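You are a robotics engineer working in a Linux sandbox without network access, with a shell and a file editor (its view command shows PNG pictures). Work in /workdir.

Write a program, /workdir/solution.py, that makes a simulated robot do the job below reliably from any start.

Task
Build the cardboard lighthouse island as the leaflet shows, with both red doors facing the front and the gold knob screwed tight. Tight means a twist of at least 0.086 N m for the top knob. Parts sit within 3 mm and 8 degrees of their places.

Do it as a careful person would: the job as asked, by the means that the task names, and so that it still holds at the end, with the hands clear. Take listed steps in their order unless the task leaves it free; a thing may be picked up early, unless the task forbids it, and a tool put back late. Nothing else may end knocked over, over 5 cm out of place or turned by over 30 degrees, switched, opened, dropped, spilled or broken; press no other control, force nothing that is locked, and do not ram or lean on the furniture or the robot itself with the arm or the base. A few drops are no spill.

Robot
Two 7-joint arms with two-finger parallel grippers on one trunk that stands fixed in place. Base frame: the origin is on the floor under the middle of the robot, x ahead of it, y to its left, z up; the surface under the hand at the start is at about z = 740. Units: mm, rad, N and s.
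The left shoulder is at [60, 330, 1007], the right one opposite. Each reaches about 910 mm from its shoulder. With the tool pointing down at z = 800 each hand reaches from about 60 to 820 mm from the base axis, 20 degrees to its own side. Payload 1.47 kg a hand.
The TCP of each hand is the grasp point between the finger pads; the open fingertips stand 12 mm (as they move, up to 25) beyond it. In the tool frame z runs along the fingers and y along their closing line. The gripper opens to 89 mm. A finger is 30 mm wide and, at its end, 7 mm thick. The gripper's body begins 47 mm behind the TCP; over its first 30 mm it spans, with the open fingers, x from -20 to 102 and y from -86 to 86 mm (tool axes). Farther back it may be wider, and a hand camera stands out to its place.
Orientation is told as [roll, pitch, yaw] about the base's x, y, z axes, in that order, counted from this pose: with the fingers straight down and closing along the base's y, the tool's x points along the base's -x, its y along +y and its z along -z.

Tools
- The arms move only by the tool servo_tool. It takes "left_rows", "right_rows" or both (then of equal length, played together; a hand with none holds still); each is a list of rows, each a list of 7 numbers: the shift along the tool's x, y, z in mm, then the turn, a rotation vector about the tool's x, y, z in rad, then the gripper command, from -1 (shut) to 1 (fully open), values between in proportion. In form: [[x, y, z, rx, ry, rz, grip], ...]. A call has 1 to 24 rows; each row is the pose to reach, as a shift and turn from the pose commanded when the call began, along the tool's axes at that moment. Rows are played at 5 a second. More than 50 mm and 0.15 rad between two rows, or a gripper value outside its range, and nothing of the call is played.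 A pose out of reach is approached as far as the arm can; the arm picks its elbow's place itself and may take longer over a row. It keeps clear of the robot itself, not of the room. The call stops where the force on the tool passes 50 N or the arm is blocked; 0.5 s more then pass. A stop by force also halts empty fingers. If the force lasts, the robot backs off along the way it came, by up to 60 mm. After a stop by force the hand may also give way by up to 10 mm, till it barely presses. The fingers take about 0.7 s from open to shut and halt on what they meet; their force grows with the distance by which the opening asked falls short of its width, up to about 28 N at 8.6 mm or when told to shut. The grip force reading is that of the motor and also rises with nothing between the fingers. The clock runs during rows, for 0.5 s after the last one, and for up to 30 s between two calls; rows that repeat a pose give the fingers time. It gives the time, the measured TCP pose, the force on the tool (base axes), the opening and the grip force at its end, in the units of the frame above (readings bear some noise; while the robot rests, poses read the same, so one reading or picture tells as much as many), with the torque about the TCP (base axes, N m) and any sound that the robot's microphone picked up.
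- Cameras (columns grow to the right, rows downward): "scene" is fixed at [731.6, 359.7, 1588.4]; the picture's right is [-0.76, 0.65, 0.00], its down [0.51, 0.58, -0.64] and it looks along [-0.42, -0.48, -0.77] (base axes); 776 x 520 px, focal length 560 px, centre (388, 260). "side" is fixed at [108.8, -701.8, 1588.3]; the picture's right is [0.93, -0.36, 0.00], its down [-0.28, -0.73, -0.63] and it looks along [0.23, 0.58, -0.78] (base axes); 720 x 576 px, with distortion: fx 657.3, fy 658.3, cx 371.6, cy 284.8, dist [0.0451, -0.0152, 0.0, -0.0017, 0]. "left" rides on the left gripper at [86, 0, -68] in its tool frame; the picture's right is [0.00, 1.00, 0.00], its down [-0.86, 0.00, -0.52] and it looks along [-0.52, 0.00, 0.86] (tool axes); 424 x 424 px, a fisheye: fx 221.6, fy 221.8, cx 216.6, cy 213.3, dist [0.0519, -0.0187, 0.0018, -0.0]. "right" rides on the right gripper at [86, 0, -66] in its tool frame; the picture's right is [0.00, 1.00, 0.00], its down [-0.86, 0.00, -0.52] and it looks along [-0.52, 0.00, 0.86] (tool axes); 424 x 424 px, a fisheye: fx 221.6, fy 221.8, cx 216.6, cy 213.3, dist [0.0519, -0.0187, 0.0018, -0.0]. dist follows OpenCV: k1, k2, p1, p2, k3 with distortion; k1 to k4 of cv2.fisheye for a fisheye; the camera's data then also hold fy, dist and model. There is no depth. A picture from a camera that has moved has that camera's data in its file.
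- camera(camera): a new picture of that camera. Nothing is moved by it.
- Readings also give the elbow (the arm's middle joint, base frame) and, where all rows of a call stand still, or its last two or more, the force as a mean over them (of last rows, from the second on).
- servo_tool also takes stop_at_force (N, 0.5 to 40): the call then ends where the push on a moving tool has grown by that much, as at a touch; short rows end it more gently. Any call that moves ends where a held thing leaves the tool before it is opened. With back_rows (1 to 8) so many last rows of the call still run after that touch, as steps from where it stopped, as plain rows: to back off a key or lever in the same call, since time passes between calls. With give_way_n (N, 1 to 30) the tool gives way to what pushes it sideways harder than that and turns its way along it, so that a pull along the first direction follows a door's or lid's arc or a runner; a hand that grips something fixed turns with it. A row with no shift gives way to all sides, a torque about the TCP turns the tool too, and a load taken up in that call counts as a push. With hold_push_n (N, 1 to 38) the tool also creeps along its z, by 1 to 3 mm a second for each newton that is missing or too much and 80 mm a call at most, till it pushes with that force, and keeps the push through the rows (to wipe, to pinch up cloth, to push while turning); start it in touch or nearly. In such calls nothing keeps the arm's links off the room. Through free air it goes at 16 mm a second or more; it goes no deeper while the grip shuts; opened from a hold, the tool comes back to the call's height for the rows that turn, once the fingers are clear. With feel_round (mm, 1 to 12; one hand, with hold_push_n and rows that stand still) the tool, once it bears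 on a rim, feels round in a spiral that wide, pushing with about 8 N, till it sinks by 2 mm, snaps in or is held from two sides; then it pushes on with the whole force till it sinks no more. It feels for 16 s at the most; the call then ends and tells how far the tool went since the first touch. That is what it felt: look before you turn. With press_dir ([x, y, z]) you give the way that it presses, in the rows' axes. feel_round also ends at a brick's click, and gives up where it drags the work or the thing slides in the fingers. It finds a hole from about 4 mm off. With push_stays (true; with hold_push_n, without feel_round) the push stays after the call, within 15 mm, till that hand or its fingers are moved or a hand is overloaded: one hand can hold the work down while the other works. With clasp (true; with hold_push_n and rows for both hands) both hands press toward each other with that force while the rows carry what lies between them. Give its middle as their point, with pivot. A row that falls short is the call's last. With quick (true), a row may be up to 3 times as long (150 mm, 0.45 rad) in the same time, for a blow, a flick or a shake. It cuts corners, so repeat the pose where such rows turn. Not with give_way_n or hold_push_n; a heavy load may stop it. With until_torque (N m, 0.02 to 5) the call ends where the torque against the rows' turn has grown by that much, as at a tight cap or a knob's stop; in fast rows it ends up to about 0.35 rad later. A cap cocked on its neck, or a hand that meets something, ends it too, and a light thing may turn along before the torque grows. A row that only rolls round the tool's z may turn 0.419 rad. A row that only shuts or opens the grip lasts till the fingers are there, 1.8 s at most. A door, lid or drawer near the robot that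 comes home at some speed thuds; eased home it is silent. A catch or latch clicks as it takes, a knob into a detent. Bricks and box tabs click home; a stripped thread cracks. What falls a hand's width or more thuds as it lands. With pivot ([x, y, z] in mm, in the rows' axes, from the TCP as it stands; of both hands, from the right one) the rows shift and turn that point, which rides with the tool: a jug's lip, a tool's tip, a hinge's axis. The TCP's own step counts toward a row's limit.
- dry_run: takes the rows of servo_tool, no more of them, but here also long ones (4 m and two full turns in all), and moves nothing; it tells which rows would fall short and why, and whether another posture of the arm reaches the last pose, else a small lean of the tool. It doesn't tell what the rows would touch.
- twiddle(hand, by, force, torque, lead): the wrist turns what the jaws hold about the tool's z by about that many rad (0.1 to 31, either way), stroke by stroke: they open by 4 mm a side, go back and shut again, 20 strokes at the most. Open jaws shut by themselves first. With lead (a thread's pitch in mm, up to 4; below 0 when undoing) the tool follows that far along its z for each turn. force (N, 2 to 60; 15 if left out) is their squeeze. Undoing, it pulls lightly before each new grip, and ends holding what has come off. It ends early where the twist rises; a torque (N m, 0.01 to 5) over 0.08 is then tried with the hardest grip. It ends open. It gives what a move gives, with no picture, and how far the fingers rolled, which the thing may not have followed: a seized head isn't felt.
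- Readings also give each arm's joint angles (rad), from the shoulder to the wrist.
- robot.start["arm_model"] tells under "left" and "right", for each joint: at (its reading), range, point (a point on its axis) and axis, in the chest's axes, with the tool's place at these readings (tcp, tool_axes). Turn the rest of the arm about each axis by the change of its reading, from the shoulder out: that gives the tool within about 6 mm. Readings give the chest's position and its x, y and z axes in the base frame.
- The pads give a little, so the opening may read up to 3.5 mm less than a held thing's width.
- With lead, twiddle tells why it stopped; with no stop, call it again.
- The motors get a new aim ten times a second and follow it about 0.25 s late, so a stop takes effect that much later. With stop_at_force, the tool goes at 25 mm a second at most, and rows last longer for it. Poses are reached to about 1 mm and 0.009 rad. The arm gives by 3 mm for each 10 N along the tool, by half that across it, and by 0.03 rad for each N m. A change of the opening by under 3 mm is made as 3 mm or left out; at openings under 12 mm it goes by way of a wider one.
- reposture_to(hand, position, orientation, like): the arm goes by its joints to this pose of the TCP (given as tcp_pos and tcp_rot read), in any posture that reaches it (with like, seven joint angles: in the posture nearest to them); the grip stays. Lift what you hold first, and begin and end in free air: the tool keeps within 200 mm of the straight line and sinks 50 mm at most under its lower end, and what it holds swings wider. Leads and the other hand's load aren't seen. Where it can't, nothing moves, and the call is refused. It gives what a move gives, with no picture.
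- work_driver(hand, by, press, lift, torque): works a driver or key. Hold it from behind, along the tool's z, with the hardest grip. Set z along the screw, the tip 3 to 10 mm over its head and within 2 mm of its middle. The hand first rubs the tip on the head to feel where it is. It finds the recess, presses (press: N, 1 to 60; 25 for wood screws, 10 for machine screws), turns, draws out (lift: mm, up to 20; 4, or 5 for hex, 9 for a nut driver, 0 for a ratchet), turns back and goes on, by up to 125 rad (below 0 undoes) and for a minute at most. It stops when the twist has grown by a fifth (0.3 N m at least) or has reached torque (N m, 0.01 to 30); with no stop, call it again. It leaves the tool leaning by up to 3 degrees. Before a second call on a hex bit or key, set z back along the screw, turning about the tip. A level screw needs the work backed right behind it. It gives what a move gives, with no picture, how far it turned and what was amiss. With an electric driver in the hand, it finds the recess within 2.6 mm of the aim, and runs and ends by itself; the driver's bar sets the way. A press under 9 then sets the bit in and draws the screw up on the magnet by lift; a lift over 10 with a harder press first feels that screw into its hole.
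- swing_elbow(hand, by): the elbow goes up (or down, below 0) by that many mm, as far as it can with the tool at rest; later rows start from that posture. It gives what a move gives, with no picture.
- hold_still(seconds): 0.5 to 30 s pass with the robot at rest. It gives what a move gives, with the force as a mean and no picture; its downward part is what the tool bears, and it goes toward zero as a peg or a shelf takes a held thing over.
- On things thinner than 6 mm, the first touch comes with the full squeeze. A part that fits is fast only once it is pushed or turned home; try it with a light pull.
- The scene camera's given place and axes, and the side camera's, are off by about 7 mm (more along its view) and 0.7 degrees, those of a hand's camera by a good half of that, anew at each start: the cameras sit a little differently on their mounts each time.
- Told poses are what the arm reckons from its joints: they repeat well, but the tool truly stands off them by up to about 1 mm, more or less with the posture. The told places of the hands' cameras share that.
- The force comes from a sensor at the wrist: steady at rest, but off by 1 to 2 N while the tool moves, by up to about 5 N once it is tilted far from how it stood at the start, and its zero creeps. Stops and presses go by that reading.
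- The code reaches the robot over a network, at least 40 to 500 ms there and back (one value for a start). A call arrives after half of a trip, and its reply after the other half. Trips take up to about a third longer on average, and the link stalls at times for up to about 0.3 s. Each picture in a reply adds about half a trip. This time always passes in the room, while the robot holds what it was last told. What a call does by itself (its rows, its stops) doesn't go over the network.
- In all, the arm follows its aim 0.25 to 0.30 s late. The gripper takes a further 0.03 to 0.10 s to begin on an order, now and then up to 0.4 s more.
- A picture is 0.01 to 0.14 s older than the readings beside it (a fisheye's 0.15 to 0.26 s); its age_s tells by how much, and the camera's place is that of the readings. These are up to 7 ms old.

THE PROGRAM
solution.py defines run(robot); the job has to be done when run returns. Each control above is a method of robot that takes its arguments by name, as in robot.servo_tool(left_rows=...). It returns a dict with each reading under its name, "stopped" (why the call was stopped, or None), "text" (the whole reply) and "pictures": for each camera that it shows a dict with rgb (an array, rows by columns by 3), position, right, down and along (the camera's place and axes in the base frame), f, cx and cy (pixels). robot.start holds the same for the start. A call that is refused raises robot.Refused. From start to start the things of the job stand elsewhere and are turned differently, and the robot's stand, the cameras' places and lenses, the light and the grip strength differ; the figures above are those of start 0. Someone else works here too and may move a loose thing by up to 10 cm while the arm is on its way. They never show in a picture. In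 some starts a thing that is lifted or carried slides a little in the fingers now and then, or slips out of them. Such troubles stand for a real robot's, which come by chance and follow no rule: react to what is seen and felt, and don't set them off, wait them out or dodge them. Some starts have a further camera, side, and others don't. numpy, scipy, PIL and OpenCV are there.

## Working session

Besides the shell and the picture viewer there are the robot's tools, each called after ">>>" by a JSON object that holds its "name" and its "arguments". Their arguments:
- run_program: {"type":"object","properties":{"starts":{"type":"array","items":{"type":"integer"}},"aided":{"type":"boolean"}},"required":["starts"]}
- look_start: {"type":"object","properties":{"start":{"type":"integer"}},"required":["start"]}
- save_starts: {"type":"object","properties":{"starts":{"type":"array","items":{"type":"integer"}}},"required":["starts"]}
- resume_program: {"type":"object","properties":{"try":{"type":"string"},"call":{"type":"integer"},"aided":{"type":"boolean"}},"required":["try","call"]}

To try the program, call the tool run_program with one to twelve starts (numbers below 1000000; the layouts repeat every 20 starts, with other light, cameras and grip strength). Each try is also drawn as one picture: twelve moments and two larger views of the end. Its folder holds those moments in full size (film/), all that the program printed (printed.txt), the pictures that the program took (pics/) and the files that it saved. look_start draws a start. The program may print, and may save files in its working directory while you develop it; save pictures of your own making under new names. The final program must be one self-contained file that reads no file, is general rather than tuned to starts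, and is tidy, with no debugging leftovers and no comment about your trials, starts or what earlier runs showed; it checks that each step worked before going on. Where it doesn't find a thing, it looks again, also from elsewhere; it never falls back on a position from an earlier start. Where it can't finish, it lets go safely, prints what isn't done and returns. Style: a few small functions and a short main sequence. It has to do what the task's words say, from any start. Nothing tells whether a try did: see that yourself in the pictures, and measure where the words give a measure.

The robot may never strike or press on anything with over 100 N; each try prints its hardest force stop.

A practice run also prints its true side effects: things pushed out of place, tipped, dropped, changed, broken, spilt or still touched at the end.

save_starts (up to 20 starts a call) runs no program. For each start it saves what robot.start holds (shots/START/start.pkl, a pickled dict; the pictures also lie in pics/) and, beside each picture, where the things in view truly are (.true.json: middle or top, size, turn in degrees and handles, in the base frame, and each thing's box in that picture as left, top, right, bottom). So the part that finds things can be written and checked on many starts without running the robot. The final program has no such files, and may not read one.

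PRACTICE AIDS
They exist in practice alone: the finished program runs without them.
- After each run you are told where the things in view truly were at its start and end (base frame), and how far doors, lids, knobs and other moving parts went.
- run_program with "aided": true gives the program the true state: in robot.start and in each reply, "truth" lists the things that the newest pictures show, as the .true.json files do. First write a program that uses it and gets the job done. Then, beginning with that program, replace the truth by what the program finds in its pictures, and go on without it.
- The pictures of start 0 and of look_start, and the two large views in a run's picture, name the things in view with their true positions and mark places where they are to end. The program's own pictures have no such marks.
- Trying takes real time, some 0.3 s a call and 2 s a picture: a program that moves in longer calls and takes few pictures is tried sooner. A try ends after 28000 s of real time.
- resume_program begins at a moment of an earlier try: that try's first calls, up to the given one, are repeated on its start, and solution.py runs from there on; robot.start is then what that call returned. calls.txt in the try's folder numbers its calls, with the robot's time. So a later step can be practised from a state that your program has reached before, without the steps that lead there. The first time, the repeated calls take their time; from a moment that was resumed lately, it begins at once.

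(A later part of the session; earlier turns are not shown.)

```bash
cd /workdir/runs && for s in 51 44; do echo "#### $s"; grep -v "again\|  new \|calibr" 025_start$s/log.txt | sed -n '/== large white/,/== buoy/p' | grep -v "held\|grip\|seated" | cut -c1-110; done; echo; tail -12 025_start55/log.txt
```

```text
#### 51
== large white drum 71 201
      via rest left [ 2.35 -1.71 -1.29  2.29 -1.49  1.86 -1.66] None
   plan left cost 2.2 match 0.81 lean 0 wound 180 [ 0.  0. 26.] [489.4 335.5 756.8] tilt 0
      via rest left [ 1.74 -1.32 -1.55  2.27 -1.37  1.43  0.87] None
      board 0.86 n 954 [-0.99 -0.23 -0.23] [-0.86 -0.45  0.53]
      push left 88.2 lowest 88.3 meets 141.7 [0.42 0.58] [0.1, 0.0, 0.1]
      board 0.83 n 982 [ 0.29 -0.39  0.02] [-0.09 -1.07 -1.71]
== large red drum 88 245
   plan right cost 2.1 match 0.90 lean 0 wound 184 [ 0.  0. 27.] [ 278.2 -180.5  756.8] tilt 0
      board 0.78 n 862 [ 0.17 -0.93 -0.35] [-2.42  5.74  0.88]
      push left 71.5 lowest 72.0 meets 125.7 [-0.26 -0.08] [0.0, 0.0, 0.0]
      board 0.78 n 904 [-0.93  1.23 -0.3 ] [-3.02  5.59  8.31]
== middle white drum 106 291
   plan right cost 1.5 match 0.79 lean 0 wound 186 [ 0.  0. 28.] [ 488.9 -145.4  756.8] tilt 0
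      board 0.86 n 1143 [ 0.64  0.02 -0.16] [0.04 5.85 0.53]
      push left 54.0 lowest 53.7 meets 109.7 [-0.06 -0.35] [-0.3, -0.1, 0.0]
      board 0.85 n 1166 [-0.59  0.01 -0.12] [-0.72  6.39  0.49]
== middle red drum 120 323
Trouble with the middle red drum: the middle red drum is no longer where it was.
      board 0.81 n 953 [ 0.59  1.56 -0.06] [-1.44  2.53 -0.09]
   plan left cost 1.5 match 0.84 lean 0 wound 113 [ 9.  0. 28.] [408.7 200.9 756.8] tilt 0
      via rest left [ 1.95 -1.68 -1.42  2.47 -1.51  1.75 -0.22] None
      board 0.83 n 977 [-0.68  0.28 -0.2 ] [-2.51 -0.68 -1.33]
      push left 40.7 lowest 40.4 meets 93.7 [-0.05 -0.16] [-0.4, 0.4, 0.2]
      board 0.81 n 883 [ 0.32 -0.44 -0.05] [-2.19 -0.92 -0.69]
== small white drum 148 403
      via rest left [ 2.42 -1.28 -1.23  1.86 -1.18  1.81 -0.31] None
   plan left cost 0.8 match 0.72 lean 0 wound 176 [ 0.  0. 28.] [421.3 367.3 756.8] tilt 0
      via rest left [ 1.48 -1.56 -1.45  2.5  -1.47  1.63  0.88] None
      board 0.81 n 1198 [-0.08 -0.32 -0.22] [-1.04 -0.62  2.09]
      push left 21.1 lowest 21.9 meets 77.7 [-0.07  0.15] [-0.2, 0.1, 0.4]
      board 0.79 n 1166 [ 0.06 -0.07  0.01] [-0.02 -0.81 -0.72]
== small red drum 164 442
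   plan right cost 0.5 match 0.89 lean 0 wound 166 [ 0.  0. 29.] [ 379.1 -221.7  756.8] tilt 0
      via rest right [ 1.72 -0.72 -1.48  2.64 -1.01  0.89  0.49] None
      board 0.78 n 1122 [ 0.52 -0.79  0.05] [-1.95  6.86  0.14]
      push left 5.2 lowest 5.9 meets 61.7 [-0.39  0.58] [-0.6, -0.5, 0.2]
      board 0.75 n 1098 [-0.52  0.84 -0.21] [ -2.36   6.21 -10.44]
== gallery disc 185 491
   plan left cost 0.9 match 0.72 lean 0 wound 174 [ 0.  0. 26.] [327.2 347.3 754.8] tilt 0
      via rest left [ 1.22 -1.62 -1.41  2.81 -1.43  1.67  0.86] None
      board 0.79 n 1209 [-0.18  1.43  0.16] [-1.77  0.41 -0.32]
      push left 6.1 lowest -1.0 meets 45.7 [0.2  0.08] [-3.0, -1.1, 1.3]
      board 0.77 n 1115 [ 0.7  -0.16  0.02] [-0.12  0.74 -4.29]
      stuck at 5.7 > 6.2 meets 45.7 [0.05 0.19]
      push left 0.3 lowest -1.0 meets 45.7 [ 0.11 -0.44] [-1.8, 1.1, 4.4]
      board 0.78 n 1075 [ 0.03  0.01 -0.  ] [ 0.67  0.66 -0.29]
== lantern drum 210 548
   plan right cost 0.4 match 0.79 lean 7 wound 268 [-3.  0. 32.] [ 407.8 -327.5  754.8] tilt 22
      via rest right [ 1.12 -0.2  -1.21  2.68 -0.13  0.55  1.58] None
      board 0.79 n 924 [ 0.35 -1.06  0.25] [-0.28  5.46 -0.46]
      push left -0.0 lowest -1.0 meets 33.7 [-0.14 -0.47] [-0.7, 0.3, 2.7]
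      board 0.82 n 984 [-0.12  0.18 -0.05] [-0.44  4.99 -0.6 ]
== tower roof 226 586
   plan left cost 1.4 match 0.67 lean 0 wound 145 [ 0.  0. 27.] [549.9 227.2 755.8] tilt 0
      via rest left [ 2.16 -1.38 -1.58  2.   -1.39  1.49  0.18] None
      board 0.77 n 1175 [-0.32  1.2  -0.01] [-0.17 -0.03  1.64]
      push left 0.0 lowest -1.0 meets 13.7 [ 0.1  -0.59] [-1.7, 1.3, 4.3]
      board 0.78 n 1107 [ 0.05 -0.14 -0.08] [-0.47  0.12  0.29]
== gold knob 242 628
      via rest left [ 2.32 -0.83 -1.39  1.83 -0.81  1.53  0.53] None
   plan left cost 0.3 match 0.65 lean 0 wound 176 [ 0.  0. 36.] [316.5  68.9 761.4] tilt 0
      via rest left [ 2.31 -0.89 -1.53  2.52 -1.1   1.05  0.71] None
      board 0.74 n 1288 [-0.28 -0.27 -0.12] [1.28 0.36 0.06]
      push left 6.0 lowest 4.7 meets 10.6 [-0.29  0.34] [-1.1, 1.3, 4.1]
      board 0.76 n 1228 [ 0.35  0.12 -0.05] [ 0.85  0.36 -0.57]
      board 0.72 n 1296 [-0.2  -0.12 -0.16] [ 0.38  0.17 -0.25]
      twiddle 12.0 gap 1.1 match 0.17 None [ 3.19  3.46 32.25]
      board 0.58 n 1188 [2.13 3.22 0.33] [  5.9   -6.88 -12.65]
      twiddle 24.0 gap 1.4 match 0.13 None [ 8.51  2.57 32.93]
      board 0.31 n 1154 [ 2.53  1.05 -2.75] [  6.02 -10.08  -5.18]
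      board 0.78 n 1174 [ 8.47  3.8  -0.17] [ -0.63   2.83 -53.18]
      twiddle 36.0 gap 1.0 match 0.66 None [ 4.98  2.38 32.54]
      board 0.73 n 1141 [ 3.86  2.62 -0.1 ] [ -0.31   0.58 -13.13]
      twiddle 37.8 gap 0.4 match 0.64 the twist at the wrist rose to the torque asked for [-0.23  0.87 33.34]
== buoy 279 852
#### 44
== large white drum 70 192
   plan left cost 2.2 match 0.72 lean 0 wound 177 [ 0.  0. 26.] [511.2 314.2 756.4] tilt 0
      board 0.79 n 966 [-0.37  0.3  -0.73] [-1.   -0.36 -0.38]
      push left 89.4 lowest 89.2 meets 141.7 [-0.86 -0.04] [-0.3, -0.5, -0.4]
      board 0.78 n 981 [-0.25 -0.5   0.06] [-0.02 -2.91 -0.72]
== large red drum 85 226
   plan right cost 1.8 match 0.72 lean 0 wound 174 [ 0.  0. 27.] [ 353.5 -167.2  756.4] tilt 0
      via rest right [ 1.86 -0.53 -1.44  2.67 -0.84  0.75  0.5 ] None
      board 0.82 n 912 [0.06 0.02 0.36] [-1.28 -2.2   2.57]
      push left 72.1 lowest 72.0 meets 125.7 [-0.52 -0.25] [0.4, 0.1, 0.2]
      board 0.82 n 855 [-0.19 -0.83  0.28] [-1.32 -2.17 -0.72]
== middle white drum 106 275
   plan right cost 1.8 match 0.48 lean 0 wound 178 [ 0.  0. 28.] [373.4 -69.  756.4] tilt 0
      board 0.77 n 936 [ 1.03 -0.11  1.02] [-0.32  0.21 -0.1 ]
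      push left 55.3 lowest 55.0 meets 109.7 [0.33 0.03] [0.3, 0.1, -0.1]
      board 0.78 n 1018 [-0.27 -0.1   0.44] [-0.66  0.77  0.06]
== middle red drum 121 310
   plan left cost 1.2 match 0.80 lean 0 wound 177 [ 0.  0. 28.] [377.3 154.6 756.4] tilt 0
      via rest left [ 1.83 -0.12 -1.35  2.62 -0.22  0.55  0.12] None
      board 0.78 n 1156 [-1.29  1.12 -0.42] [-0.62 -1.28 -0.52]
      push left 41.0 lowest 40.1 meets 93.7 [-0.02  0.15] [-0.5, -0.6, -0.4]
      board 0.75 n 1130 [ 0.33 -0.56 -0.3 ] [-0.61 -0.96 -2.81]
== small white drum 142 358
   plan left cost 0.8 match 0.74 lean 0 wound 181 [ 0.  0. 28.] [661.3 265.1 756.4] tilt 0
      board 0.76 n 1198 [ 0.48  0.11 -0.28] [-1.04 -0.4   0.  ]
      push left 24.1 lowest 24.0 meets 77.7 [ 0.07 -0.13] [-0.5, -0.8, -0.3]
      board 0.73 n 1171 [-0.36 -0.13  0.17] [-1.13 -2.22  0.36]
== small red drum 157 389
   plan right cost 1.2 match 0.80 lean 10 wound 261 [-2.  0. 31.] [ 325.  -374.5  752.8] tilt 25
      board 0.74 n 825 [1.43 0.37 0.74] [-2.67 -0.64  2.41]
      push left 3.1 lowest 2.5 meets 61.7 [0.12 0.13] [0.7, 0.1, 0.1]
      board 0.74 n 1010 [ 0.1   0.36 -0.07] [-2.4  -0.11 -0.37]
== gallery disc 174 429
   plan left cost 0.6 match 0.75 lean 0 wound 182 [ 0.  0. 26.] [387.3 311.2 754.4] tilt 0
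      via rest left [ 1.34 -0.48 -1.38  2.7  -0.79  0.7   0.62] None
      board 0.73 n 1222 [-1.53  0.12 -0.04] [-2.07 -1.44  1.23]
      push left 0.3 lowest -1.0 meets 45.7 [-0.08 -0.09] [-2.1, -0.4, 3.4]
      board 0.72 n 1085 [ 0.16 -0.29  0.18] [-0.85 -1.51 -2.41]
== lantern drum 196 477
   plan right cost 0.1 match 0.74 lean 0 wound 173 [ 0.  0. 28.] [ 436.3 -298.5  758.4] tilt 0
      board 0.74 n 1094 [ 1.61 -0.61  0.22] [1.09 1.11 1.41]
      push left 30.9 lowest 1.0 meets 33.7 [-0.62 -0.46] [-2.8, -2.6, 4.4]
      board 0.72 n 1000 [ 0.33 -0.13  0.19] [ 0.82  2.92 -0.79]
      stuck at 31.3 > 33.7 meets 33.7 [0.6  1.42]
      push left 2.3 lowest 1.0 meets 33.7 [0.1 0.5] [-0.1, -0.6, 2.2]
      board 0.75 n 1103 [-0.54  0.58  0.13] [0.7  0.18 0.54]
== tower roof 214 514
   plan left cost 1.4 match 0.59 lean 0 wound 182 [ 0.  0. 27.] [539.4 185.5 755.4] tilt 0
      board 0.68 n 1220 [-1.65  0.45 -0.02] [-1.68 -3.02 -0.96]
      push left 0.3 lowest -1.0 meets 13.7 [-0.11 -0.28] [-0.4, -1.5, 2.1]
      board 0.70 n 1142 [ 0.38 -0.35 -0.2 ] [-1.37 -1.51 -0.01]
== gold knob 228 545
   plan right cost 0.3 match 0.66 lean 0 wound 181 [ 0.  0. 36.] [370.8  -5.8 761. ] tilt 0
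      board 0.68 n 1215 [ 1.4  -0.42 -0.18] [0.09 1.77 0.61]
      push left 9.0 lowest 4.7 meets 10.6 [0.69 0.45] [-0.4, -0.8, 4.0]
      board 0.70 n 1142 [-0.   -0.13  0.2 ] [0.59 0.38 0.38]
      stuck at 9.0 > 10.6 meets 10.6 [1.41 1.42]
      push left 7.2 lowest 4.7 meets 10.6 [0.13 0.49] [2.1, 0.3, 4.8]
      board 0.70 n 1126 [0.09 0.12 0.07] [0.56 1.63 0.06]
      stuck at 7.1 > 6.2 meets 10.6 [0.09 0.08]
      board 0.69 n 1157 [ 0.1   0.03 -0.13] [-0.4   3.36  0.34]
      board 0.71 n 1307 [-1.77  1.2  -0.11] [-3.7  -1.02 -0.32]
      twiddle 12.0 gap 0.9 match 0.20 None [ 2.39  1.17 32.12]
      board 0.72 n 1202 [3.35 1.87 0.17] [ -2.97   4.   -14.82]
      twiddle 24.0 gap 1.4 match 0.25 None [ 2.71  3.56 34.14]
      board 0.67 n 1179 [2.74 3.81 0.7 ] [  1.41   0.26 -11.58]
      twiddle 36.0 gap 0.6 match 0.65 None [ 3.25  1.92 32.41]
      board 0.68 n 1153 [3.62 3.4  0.13] [-3.75  1.8  -8.48]
      twiddle 38.5 gap 0.1 match 0.72 the twist at the wrist rose to the torque asked for [-0.21  0.36 32.97]
== buoy 269 774

      seated 0.66 [0.4  0.04 0.99] [ 0.1  -0.19  0.19]
== tower roof 207 532
      again tower roof 0.61>0.70 [-0.78 -0.71  0.  ]
      again boat 0.83>0.68 [-0.57 -0.54  0.  ]
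   plan left cost 1.4 match 0.70 lean 0 wound 179 [ 0.  0. 27.] [600.5 200.4 756. ] tilt 0
      grip 42 40.8 8.4 [0.0, -0.4, 0.4]
      held 0.59/0.59 [-0.1  0.5 -0.1 -0.3 -0.4  0. ] 40.8
      board 0.76 n 1249 [-0.3  -1.14  0.22] [ 0.39  1.78 -3.31]
      push left 4.3 lowest -1.0 meets 13.7 [-0.52  0.52] [-1.7, 0.9, 3.9]
      held 0.27/0.42 [ -0.2  -0.   -0.3  -0.8 -11.   -0.1] 40.5
      board 0.77 n 1159 [0.26 0.   0.56] [0.64 1.96 1.47]
      stuck at 4.9 > 6.8 meets 13.7 [-0.2   0.09]
```

```bash
cd /workdir/runs && grep -v "again\|calibr" 025_start45/log.txt | sed -n '/== middle white/,/== middle red/p;/== cottage [0-9]/,/== sail/p;/== fir/,/== chimney/p' | cut -c1-120 | grep -v "  board" | head -150; grep -v "calibr" 025_start53/log.txt | sed -n '/== sail/,$p' | head -30 | cut -c1-130
```

```text
== middle white drum 117 298
   plan right cost 1.5 match 0.62 lean 0 wound 238 [ 0.  0. 28.] [ 438.8 -317.3  756.9] tilt 0
      grip 45 44.8 18.9 [-0.2, -0.2, -0.2]
      held 0.66/0.66 [-0.4  0.1 -0.5  0.  -1.3 -0. ] 44.8
      push left 107.5 lowest 43.9 meets 109.7 [ 0.2  -0.62] [-0.6, -3.6, 4.5]
      held 0.68/0.68 [ 0.1  0.   0.1 -0.1 -0.1 -0. ] 44.8
      stuck at 107.4 > 109.7 meets 109.7 [0.1  1.73]
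      push left 50.3 lowest 43.9 meets 109.7 [0.2  1.36] [-2.5, -1.9, 4.3]
      held 0.48/0.59 [-0.8 -0.   1.  -0.1  1.1  0. ] 44.8
      stuck at 49.6 > 49.1 meets 109.7 [0.31 0.13]
      push left 49.1 lowest 43.9 meets 109.7 [ 0.29 -0.48] [-1.3, -0.9, 4.3]
      held 0.68/0.68 [ 0.1  0.   0.1 -0.1 -0.7  0. ] 44.8
      stuck at 49.0 > 49.6 meets 109.7 [ 0.18 -0.02]
      push left 49.6 lowest 43.9 meets 109.7 [0.09 0.49] [-0.3, -0.1, 4.6]
      held 0.64/0.64 [-0.  -0.   0.   0.1  0.2  0. ] 44.8
      stuck at 49.7 > 49.3 meets 109.7 [0.08 0.06]
      push left 49.3 lowest 43.9 meets 109.7 [-0.18 -0.26] [0.0, -0.8, 4.2]
      held 0.67/0.67 [ 0.  -0.   0.  -0.1 -0.2  0. ] 44.8
      stuck at 49.3 > 49.5 meets 109.7 [-0.3 -0.1]
      push left 49.5 lowest 43.9 meets 109.7 [-0.25  0.26] [-3.5, -0.7, 4.7]
      held 0.65/0.65 [-0.  -0.  -0.   0.   0.2  0. ] 44.8
      stuck at 49.5 > 49.1 meets 109.7 [-0.08  0.02]
      push left 49.2 lowest 43.9 meets 109.7 [ 0.25 -0.13] [-4.3, -3.3, 7.7]
      held 0.69/0.69 [-0.   0.  -0.  -0.  -0.2  0. ] 44.8
      stuck at 49.0 > 49.4 meets 109.7 [0.53 0.08]
      push left 49.4 lowest 43.9 meets 109.7 [ 0.14 -0.09] [-2.0, -0.9, 6.4]
      held 0.66/0.66 [ 0.  -0.   0.   0.   0.2  0. ] 44.8
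      stuck at 49.5 > 49.6 meets 109.7 [-0.09 -0.04]
      push left 49.6 lowest 43.9 meets 109.7 [-0.13  0.06] [-1.0, 0.5, 5.9]
      held 0.63/0.63 [ 0.  -0.   0.   0.   0.2  0. ] 44.8
      stuck at 49.6 > 49.6 meets 109.7 [-0.11 -0.02]
      push left 49.6 lowest 43.9 meets 109.7 [0.3  0.14] [-1.0, -0.6, 7.5]
      held 0.68/0.68 [ 0.   0.   0.  -0.   0.1  0. ] 44.8
      stuck at 49.5 > 49.3 meets 109.7 [0.41 0.12]
      push left 49.3 lowest 43.9 meets 109.7 [ 0.12 -0.09] [-2.4, -2.2, 7.6]
      held 0.70/0.70 [ 0.   0.   0.  -0.1  0.1  0. ] 44.8
      stuck at 49.4 > 49.6 meets 109.7 [-0.01 -0.02]
      push left 49.6 lowest 43.9 meets 109.7 [-0.1  -0.06] [-1.3, -1.1, 6.6]
      held 0.66/0.66 [-0.1  0.  -0.  -0.   0.1  0. ] 44.8
      stuck at 49.4 > 49.5 meets 109.7 [-0.03 -0.02]
      push left 49.5 lowest 43.9 meets 109.7 [0.24 0.28] [-1.6, -1.4, 6.7]
      held 0.62/0.62 [ 0.  -0.   0.   0.1  0.   0. ] 44.8
      stuck at 49.5 > 49.4 meets 109.7 [0.33 0.1 ]
      push left 49.3 lowest 43.9 meets 109.7 [ 0.13 -0.18] [-2.3, 0.4, 6.7]
      held 0.67/0.67 [-0.   0.  -0.   0.  -0.1  0. ] 44.8
      stuck at 49.4 > 49.6 meets 109.7 [ 0.07 -0.01]
      push left 49.6 lowest 43.9 meets 109.7 [-0.19 -0.21] [-2.9, 0.9, 6.4]
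      held 0.65/0.65 [-0.  -0.  -0.  -0.   0.2  0. ] 44.8
      stuck at 49.6 > 49.6 meets 109.7 [-0.08 -0.02]
Trouble with the middle white drum: the middle white drum doesn't go on.
      held 0.80/0.80 [-0.   0.1 -0.   0.1 -0.1  0. ] 43.7
      push left 56.7 lowest 56.8 meets 109.7 [0.4  0.03] [-0.1, -0.7, -0.2]
      seated 0.30 [0.14 0.19 1.43] [-0.13  0.17 -0.62]
      seated 0.78 [-0.85  0.08  1.08] [-0.32  0.46 -0.06]
== middle red drum 185 416
== cottage 370 952
   plan right cost 0.5 match 0.56 lean 0 wound 117 [ 0. -0. 29.] [ 326.9 -300.9  760.9] tilt 0
      grip 34 33.3 15.1 [-0.2, -0.2, -0.1]
      held 0.39/0.47 [ 2.5 -0.2  2.7 -0.   0.5 -0.5] 33.3
      push left 52.6 lowest -1.0 meets 51.6 [0.51 0.19] [-0.3, 0.3, 3.4]
      held 0.46/0.53 [-0.7 -0.  -0.6  0.  -2.6  0.3] 33.3
      stuck at 53.6 > 51.6 meets 51.6 [1.06 3.35]
      push left 1.0 lowest -1.0 meets 51.6 [ 0.18 -0.07] [-2.1, -1.9, 5.0]
      seated 0.00 [0.65 0.14 0.5 ] [ 0.95 -0.36  0.04]
      seated 0.08 [-0.26  0.03  1.55] [-0.15 -0.27 -0.15]
      seated 0.00 [0.75 0.1  1.82] [-0.01  0.73  0.16]
      seated 0.09 [-0.38  0.03  1.76] [-0.13 -0.27 -0.3 ]
Trouble with the cottage: the cottage is not at its place.
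      seated 0.07 [-0.4   0.03  1.84] [-0.32 -0.33 -0.02]
      via rest left [ 2.61 -0.58 -1.17  2.08 -0.94  1.35 -1.53] None
Trouble with the cottage: the cottage is nowhere to be seen.
      seated 0.75 [-0.04 -0.18  1.1 ] [ 0.58 -0.02  0.1 ]
      seated 0.51 [-0.54  0.03  0.85] [-0.02 -0.1  -0.13]
      door -0.1
== sail 457 1183
== fir tree 491 1256
   plan right cost 0.6 match 0.56 lean 15 wound 189 [ 7.  0. 43.] [ 220.  -210.7  779.7] tilt 0
      grip 32 31.1 14.6 [-0.1, -0.5, 0.0]
      held 0.55/0.55 [-0.3  0.4 -0.3  0.2  0.6 -0.1] 31.1
      push left -0.2 lowest -1.0 meets 11.6 [0.46 0.14] [-2.0, -1.4, 5.3]
      seated 0.31 [ 0.76  0.73 -0.56] [ 1.25 -0.83  0.59]
== fir tree 508 1292
   plan right cost 0.4 match 0.53 lean 6 wound 231 [ 3.  0. 14.] [ 337.3 -524.3  754.8] tilt 114
      grip 6 5.9 27.1 [-0.2, -0.4, 0.1]
      via rest right [ 0.32 -0.63 -0.67  2.8  -0.27  0.91  0.67] stopped in row 8 (right hand): the held thing left the 
Trouble with the fir tree: the fir tree slipped out.
      seated 0.01 [0.02 0.14 0.28] [-0.71  0.1  -0.12]
      via rest left [ 2.64 -0.61 -1.18  2.07 -0.96  1.37 -1.51] None
      new fir tree 0.52 [ 376.49 -447.82  763.56] 116
   plan right cost 0.5 match 0.58 lean 7 wound 329 [ 3.  0. 14.] [ 376.3 -447.5  763.6] tilt 114
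      grip 6 5.9 27.1 [-0.3, -0.3, 0.3]
      via rest right [ 1.43  0.19 -1.67  2.55  0.16  0.69  2.52] None
      refused it found no way there; nothing moved
      held 0.74/0.74 [ 0.   0.   0.   0.1  0.2 -0.2] 5.9
      offered 0.57 [-0.89 -0.99  0.5 ] [60, 60] 137 179
      grip 32 31.6 15.7 [-0.8, 0.4, 0.3]
      held 0.36/0.36 [ 0.9  0.7  0.9 -0.4 -1.5  0. ] 30.8
      push left 2.8 lowest -1.0 meets 11.6 [ 0.68 -0.12] [0.6, -0.4, 2.7]
      held 0.37/0.37 [ 0.2  0.   0.2 -0.4  0.4 -0. ] 30.8
      stuck at 2.2 > 0.9 meets 11.6 [ 0.4 -0.8]
      seated 0.47 [-0.32  0.32  0.6 ] [-0.19  0.31 -0.45]
== chimney pot 600 1536
== sail 328 887
      again sail 0.56>0.52 [-0.06 -0.62 -0.32]
   plan right cost -0.1 match 0.52 lean 3 wound 86 [ 0.  0. 79.] [ 573.7 -423.8  798.9] tilt 3
      grip 6 6.1 21.9 [0.6, 1.0, -0.7]
      via rest right [-0.62 -0.36  1.01  2.49  0.39  0.88 -1.44] stopped in row 11 (right hand): the held thing left the tool; the
Trouble with the sail: the sail slipped out.
      board 0.70 n 1277 [-0.44  0.    1.33] [-1.43 -0.17 -2.79]
      seated 0.03 [ 0.   -0.04 -0.3 ] [ 0.9   0.65 -0.77]
      via rest left [ 2.7  -0.58 -1.32  1.98 -0.97  1.35 -1.55] None
      again chimney pot 0.71>0.57 [ 0.81  1.25 -0.  ]
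      again chimney pot 0.86>0.65 [ 0.42  0.27 -0.  ]
      again fir tree 0.54>0.57 [ 0.39 -0.23  0.04]
      new sail 0.26 [ 439.97 -229.63  770.07] 90
      again sail 0.26>0.00 [ 0.11 -0.79 -2.57]
      again chimney pot 0.57>0.53 [-0.92  0.23 -0.  ]
      again fir tree 0.57>0.59 [ 0.42  0.26 -0.5 ]
      new sail 0.46 [ 438.18 -263.38  757.54] 97
Trouble with the sail: the sail is no longer where it was.
      board 0.68 n 1288 [ 0.74 -0.48  1.06] [2.25 0.05 2.48]
      seated 0.00 [ 0.33 -0.27  1.47] [-0.31  0.69  4.79]
      via rest right [-1.28 -1.55  1.17  2.36  1.25  1.83  1.6 ] None
      again sail 0.46>0.31 [-0.11  1.28  1.65]
      new sail 0.48 [ 436.48 -261.46  754.67] 105
Trouble with the sail: no grasp reaches the sail.
      board 0.73 n 1146 [ 0.76 -0.01  0.7 ] [ 1.76  0.98 -0.55]
      seated 0.00 [-0.09  0.08  1.61] [-1.03  0.22 -2.69]
      via rest right [-1.3  -1.59  1.15  2.35  1.28  1.87  0.58] None
      again sail 0.48>0.57 [-0.05 -2.31 -1.64]
Trouble with the sail: no grasp reaches the sail.
      board 0.74 n 1120 [-0.02  0.32  0.74] [-0.89  3.9  -1.07]
```

```bash
cd /workdir/dev && wc -l src/*.py && cat src/10_geo.py src/20_kit.py
```

```text
  170 src/10_geo.py
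  132 src/20_kit.py
  222 src/30_view.py
  141 src/40_find.py
  214 src/50_hand.py
  129 src/60_plan.py
  197 src/70_table.py
  368 src/80_job.py
 1573 total
import collections
import functools
import itertools

import cv2
import numpy as np
from scipy import ndimage, optimize
from scipy.spatial import ConvexHull
from scipy.spatial.transform import Rotation

# ---------------------------------------------------------------- frames (4 x 4, mm)

DEG = np.pi / 180
norm = np.linalg.norm
inv = np.linalg.inv


def frame(shift=(0, 0, 0), turn=(0, 0, 0)):
    T = np.eye(4)
    T[:3, :3] = cv2.Rodrigues(np.array(turn, float))[0]
    T[:3, 3] = shift
    return T


def spin(angle):
    return frame(turn=(0, 0, angle))


def up(height):
    return frame((0, 0, height))


def apply(T, points):
    return np.asarray(points) @ T[:3, :3].T + T[:3, 3]


def turn_of(T):
    return Rotation.from_matrix(T[:3, :3]).as_rotvec()


def yaw_of(T):
    return np.arctan2(T[1, 0], T[0, 0])


def tilt_of(T):
    return np.arccos(np.clip(T[2, 2], -1, 1))


def wrap(angle):
    return (angle + np.pi) % (2 * np.pi) - np.pi


def unit(v):
    return v / np.maximum(norm(v, axis=-1, keepdims=True), 1e-9)


DOWN = frame(turn=(0, np.pi, 0))

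# ---------------------------------------------------------------- shapes


class Solid:
    """A convex body, kept as its faces' planes and its edges."""

    def __init__(self, corners):
        hull = ConvexHull(corners)
        self.corners, self.triangles = hull.points[hull.vertices], hull.points[hull.simplices]
        self.middle = (self.corners.min(0) + self.corners.max(0)) / 2
        self.radius = norm(self.corners - self.middle, axis=1).max()
        self.planes = hull.equations[np.unique(hull.equations.round(4), axis=0, return_index=True)[1]]
        face, k = np.nonzero(hull.neighbors > np.arange(len(hull.neighbors))[:, None])
        sides = hull.equations[np.stack([face, hull.neighbors[face, k]], 1)]
        ends = hull.points[np.stack([hull.simplices[face, (k + 1) % 3], hull.simplices[face, (k + 2) % 3]], 1)]
        cosine = (sides[:, 0, :3] * sides[:, 1, :3]).sum(1)
        real = cosine < 0.99999
        self.ends, self.sides, self.sharp = ends[real], sides[real], cosine[real] < 0.5

    def edges_seen(self, eye):
        facing = self.sides @ np.append(eye, 1) > 0
        return self.ends[(facing[:, 0] != facing[:, 1]) | (facing[:, 0] & self.sharp)]

    def hides(self, points, eye):
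        """Which points have this body between them and the eye."""
        rays = eye - points
        along = np.clip(((self.middle - points) * rays).sum(1) / (rays * rays).sum(1), 0, 1)
        near = norm(points + along[:, None] * rays - self.middle, axis=1) < self.radius
        depth = points[near] @ self.planes[:, :3].T + self.planes[:, 3] + 0.05
        rate = rays[near] @ self.planes[:, :3].T
        crossing = -depth / np.where(abs(rate) < 1e-9, 1e-9, rate)
        enter = np.where(rate < -1e-9, crossing, 0).max(1, initial=0)
        near[near] = enter < np.where(rate >= -1e-9, crossing, 1).min(1, initial=1)
        return near

    def depth(self, points):
        """How deep the points lie inside; below zero outside."""
        return -(points @ self.planes[:, :3].T + self.planes[:, 3]).max(1)

    def surface(self, spacing):
        count = int(2 * self.radius / spacing) + 1
        mix = np.array([(i, j, count - i - j) for i in range(count + 1) for j in range(count + 1 - i)]) / count
        points = (mix @ self.triangles).reshape(-1, 3)
        return np.vstack([self.corners, points[np.unique((points / spacing).round(), axis=0, return_index=True)[1]]])

    def top(self, pose, points, wider=0):
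        """The height of the posed body's upper surface over the points' x and y; -inf beside it."""
        planes = self.planes @ inv(pose)
        planes[:, 3] -= wider * norm(planes[:, :2], axis=1)
        rise = np.where(abs(planes[:, 2]) < 1e-6, 1e-6, planes[:, 2])
        heights = -(points[..., :2] @ planes[:, :2].T + planes[:, 3]) / rise
        top = heights[..., rise > 0].min(-1)
        return np.where(top >= heights[..., rise < 0].max(-1), top, -np.inf)


def ring(radius, z, at=(0, 0), count=36):
    angles = np.arange(count) * 2 * np.pi / count
    radius *= 2 / (1 + np.cos(np.pi / count))
    return np.c_[at[0] + radius * np.cos(angles), at[1] + radius * np.sin(angles), np.full(count, float(z))]


def turned(profile, at=(0, 0)):
    """A round body from (diameter, z) pairs."""
    count = 36 if max(d for d, _ in profile) > 12 else 16
    return Solid(np.vstack([ring(d / 2, z, at, count) for d, z in profile]))


def disc(diameter, bottom, top, at=(0, 0)):
    return turned([(diameter, bottom), (diameter, top)], at)


def prism(polygon, bottom, top):
    return Solid([(x, y, z) for x, y in polygon for z in (bottom, top)])


def box(xs, ys, zs):
    return prism([(x, y) for x in xs for y in ys], *zs)


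class Shape:
    """Solids and the rims of the holes (x, y, z, diameter) in their tops."""

    def __init__(self, solids, holes=()):
        self.solids, self.holes = solids, holes
        self.corners = np.vstack([s.corners for s in solids])
        self.middle = (self.corners.min(0) + self.corners.max(0)) / 2
        rims = [ring(d / 2, z, (x, y), 16) for x, y, z, d in holes]
        self.rims = [np.stack([r, np.roll(r, 1, 0)], 1) for r in rims]

    def points(self):
        return np.vstack([solid.surface(5) for solid in self.solids])

    def joined(self, other, pose):
        """This shape with another that stands upright in it."""
        holes = [(*apply(pose, hole[:3]), hole[3]) for hole in other.holes]
        return Shape(self.solids + [Solid(apply(pose, s.corners)) for s in other.solids], [*self.holes, *holes])

    def hides(self, points, eye):
        return np.any([s.hides(points, eye) for s in self.solids], 0)

    def outline(self, eye, spacing):
        """Evenly spaced points on the edges that the eye sees, and the edges' directions."""
        ends = np.vstack([s.edges_seen(eye) for s in self.solids] + self.rims)
        lengths = norm(ends[:, 1] - ends[:, 0], axis=1)
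        total = np.cumsum(lengths)
        marks = np.arange(spacing / 2, total[-1], spacing)
        i = np.searchsorted(total, marks)
        directions = (ends[i, 1] - ends[i, 0]) / lengths[i, None]
        points = ends[i, 1] - directions * (total[i] - marks)[:, None]
        seen = ~self.hides(points, eye)
        return points[seen], directions[seen]


# ---------------------------------------------------------------- the kit
# A part's frame lies in the middle of its underside, z up, a door facing -x.
# The board's frame lies on the mat under the middle of the sea, x away from the front.

ROUND = 24


class Part(Shape):
    """A loose part. It looks the same after each of so many turns about z; grips are (bottom, top, yaw, width)."""

    def __init__(self, colour, solids, holes, grips, turns=ROUND, door=None, stem=None):
        super().__init__(solids + ([disc(5.9, 0, stem)] if stem else []), holes)
        self.colour, self.grips, self.turns, self.door, self.stem = colour, grips, turns, door, stem
        self.coloured, self.middle = solids, np.mean([s.middle for s in solids[:2]], 0)
        self.height, self.body = self.corners[:, 2].max(), np.vstack([s.corners for s in solids])


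def peg(diameter, bottom, top, at):
    tip = [(diameter * np.cos(a), top + diameter / 2 * (np.sin(a) - 1)) for a in (0, 0.6, 1.2)]
    return turned([(diameter, bottom)] + tip, at)


def tiers(steps, bottom=0):
    """Discs on top of each other from (diameter, top) pairs."""
    bottoms = [bottom] + [top for _, top in steps]
    return [disc(diameter, z, top) for (diameter, top), z in zip(steps, bottoms)]


def bored(colour, steps, bore=10.6):
    return Part(colour, tiers(steps), [(0, 0, steps[-1][1], bore)], [(0, steps[0][1], 0, steps[0][0])])


SEA, ISLAND, ROD_TOP, STUD_TOP, PEG_TOP = 20, 32, 194.5, 207, 84
ROD, BUOY_PEG, MOORING, PLOT = (30, 62), (-66, 95), (-58, -78), (52, -36)
COTTAGE_PEGS, BOAT_PEGS = [(52, -21), (52, -51)], [(-58, -62), (-58, -94)]
TREE_HOLES = [(-26, 18), (-6, -36)]
SHORE = [(84, 70), (58, 108), (10, 112), (-22, 92), (-44, 50), (-50, 12), (-36, -30), (-12, -66), (28, -92),
         (66, -88), (84, -60)]
MAT_GUESS, TABLE = 749, -9

MAT = Shape([box((-205, 355), (-360, 360), (TABLE, 0))])
BASE = Shape([box((-89.6, 89.6), (-124.5, 124.5), (3.3, SEA)), prism(SHORE, SEA, ISLAND),
              turned([(10, ISLAND), (10, 192), (6.5, ROD_TOP)], ROD), peg(6, ROD_TOP, STUD_TOP, ROD),
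              peg(5.8, SEA, 47.5, BUOY_PEG)]
             + [peg(6, ISLAND, PEG_TOP, at) for at in COTTAGE_PEGS] + [peg(4.6, SEA, 32, at) for at in BOAT_PEGS],
             [(*at, ISLAND, 6.3) for at in TREE_HOLES])
HOLDER = Shape([box((90, 130), (-335, -175), (0, 22))])
LEAFLET = Shape([Solid([(x, y, z) for y in (-210, 210) for x, z in ((152, 0), (305, 265), (325, 0))])])
CLUTTER = Shape(LEAFLET.solids + [box((-2000, -215), (-2000, 2000), (-50, TABLE))])

HULL = [(x * i, y * j) for x, y in ((0, 30), (9, 22), (13, 10)) for i in (1, -1) for j in (1, -1)]
FLAG = [(x, y, z) for x in (-0.5, 0.5) for y, z in ((-2, 22.7), (-31.5, 22.7), (-8, 66.8), (-2, 66.8))]
PARTS = {
    'tower foot': Part('grey', [disc(58, 0, 20)], [(0, 0, 20, 10.6)],
                       [(0, 20, yaw, 58) for yaw in range(0, 360, 15)], door=(29, 6, 12)),
    'large white drum': bored('pale', [(53, 16)]),
    'large red drum': bored('red', [(49, 16)]),
    'middle white drum': bored('pale', [(45, 16)]),
    'middle red drum': bored('red', [(41, 16)]),
    'small white drum': bored('pale', [(37, 16)]),
    'small red drum': bored('red', [(33, 16)]),
    'gallery disc': bored('black', [(52, 12)]),
    'lantern drum': bored('yellow', [(30, 20)]),
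    'tower roof': bored('red', [(42, 8), (32, 12), (22, 16)]),
    'gold knob': Part('gold', [disc(15.8, 0, 11.5), turned([(21, 11.5), (24.5, 13.7), (24.5, 22.8), (21.6, 25.5),
                                                            (12, 27.4)])], [], [(13, 23, 0, 24.5)]),
    'buoy': bored('yellow', [(24, 12), (16, 20)], 6.6),
    'boat': Part('orange', [prism(HULL, 0, 16)], [(0, y, 16, 5.8) for y in (-16, 0, 16)], [(0, 16, 90, 26)], 2),
    'cottage': Part('pale', [box((-17, 17), (-24, 24), (0, 24))], [(0, y, 24, 6.6) for y in (-15, 15)],
                    [(0, 24, 0, 48), (0, 24, 90, 34), (0, 24, 180, 48), (0, 24, 270, 34)], 2, door=(17, 5, 14)),
    'sail': Part('cream', [Solid(FLAG)], [], [(50, 72, 90, 6), (50, 72, 270, 6)], 1, stem=72),
    'cottage roof': Part('orange', [box((-x, x), (-27, 27), zs) for x, zs in ((21, (0, 8)), (15, (8, 12)), (9, (12, 16)))],
                         [(0, y, 16, 6.6) for y in (-15, 15)], [(0, 16, 0, 54), (0, 8, 90, 42)], 2),
    'fir tree': Part('fir', tiers([(32, 32), (25, 40), (18, 48), (10, 56)], 20), [], [(20, 32, 0, 32)], stem=20),
    'chimney pot': bored('black', [(15, 16)], 6.6),
}


# Heights above its place: over stroke a part is clear of its peg or hole, at meets a near miss stops it,
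# under caught it is surely on, and at rests it can go no lower.
Step = collections.namedtuple('Step', 'name place stroke meets caught rests')


def leaflet_steps():
    def step(name, at, z, entry, narrows=0.4, rests=0):
        meets = entry - z - narrows
        return Step(name, frame((*at, z)), entry - z, meets, max(meets - 4.5, (meets + rests) / 2), rests)

    steps, z = [], ISLAND
    for name in list(PARTS)[:10]:
        steps.append(step(name, ROD, z, STUD_TOP, narrows=STUD_TOP - ROD_TOP + 0.8))
        z += PARTS[name].height
    steps += [step('gold knob', ROD, z, STUD_TOP, rests=5.7), step('buoy', BUOY_PEG, SEA, 47.5),
              step('boat', MOORING, SEA, 32), step('cottage', PLOT, ISLAND, PEG_TOP),
              step('sail', MOORING, SEA, SEA + 16), step('cottage roof', PLOT, ISLAND + 24, PEG_TOP)]
    steps += [step('fir tree', at, SEA, ISLAND) for at in TREE_HOLES]
    return steps + [step('chimney pot', at, ISLAND + 40, PEG_TOP) for at in COTTAGE_PEGS]


# ---------------------------------------------------------------- the hand (tool frame)

OPEN = 88.9


def fingertip(opening):
    """How far the fingertips stand beyond the TCP."""
    return np.interp(opening, [0, 22, 45, 67, OPEN], [24.4, 25.2, 23.8, 19.6, 12])


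@functools.lru_cache(None)
def fingers(opening):
    gap, tip = opening / 2, fingertip(opening)
    knuckle = 54 + 0.42 * opening, -34 - 0.3 * opening
    link = [(gap, tip - 42), (gap + 14, tip - 40), knuckle, (knuckle[0], knuckle[1] - 14), (30, -70), (gap / 2, -47)]
    return [solid for s in (1, -1) for solid in (
        box((-15, 15), (s * gap, s * (gap + 7.8)), (tip - 12, tip)),
        box((-15, 15), (s * gap, s * (gap + 13.5)), (tip - 43, tip - 10)),
        Solid([(x, s * y, z) for x in (-14, 14) for y, z in link]))]


PALM = Solid([(x, y, z) for y in (-54, 54) for x, z in ((-24, -47), (32, -47), (38, -160), (-38, -160))])
BEHIND_PALM = [box((-57, -30), (-19, 19), (-123, -80)), disc(100, -290, -150),
               Solid([(x, y, z) for y in (-17, 17) for x, z in ((70, -76), (99, -64), (112, -88), (35, -132), (32, -112))])]
BODY_POINTS = np.vstack([solid.surface(9) for solid in [PALM] + BEHIND_PALM])


@functools.lru_cache(None)
def hand_points(*openings):
    """Points all over the hand with its fingers at each of the openings."""
    return np.vstack([BODY_POINTS] + [solid.surface(6) for opening in openings for solid in fingers(opening)])
```

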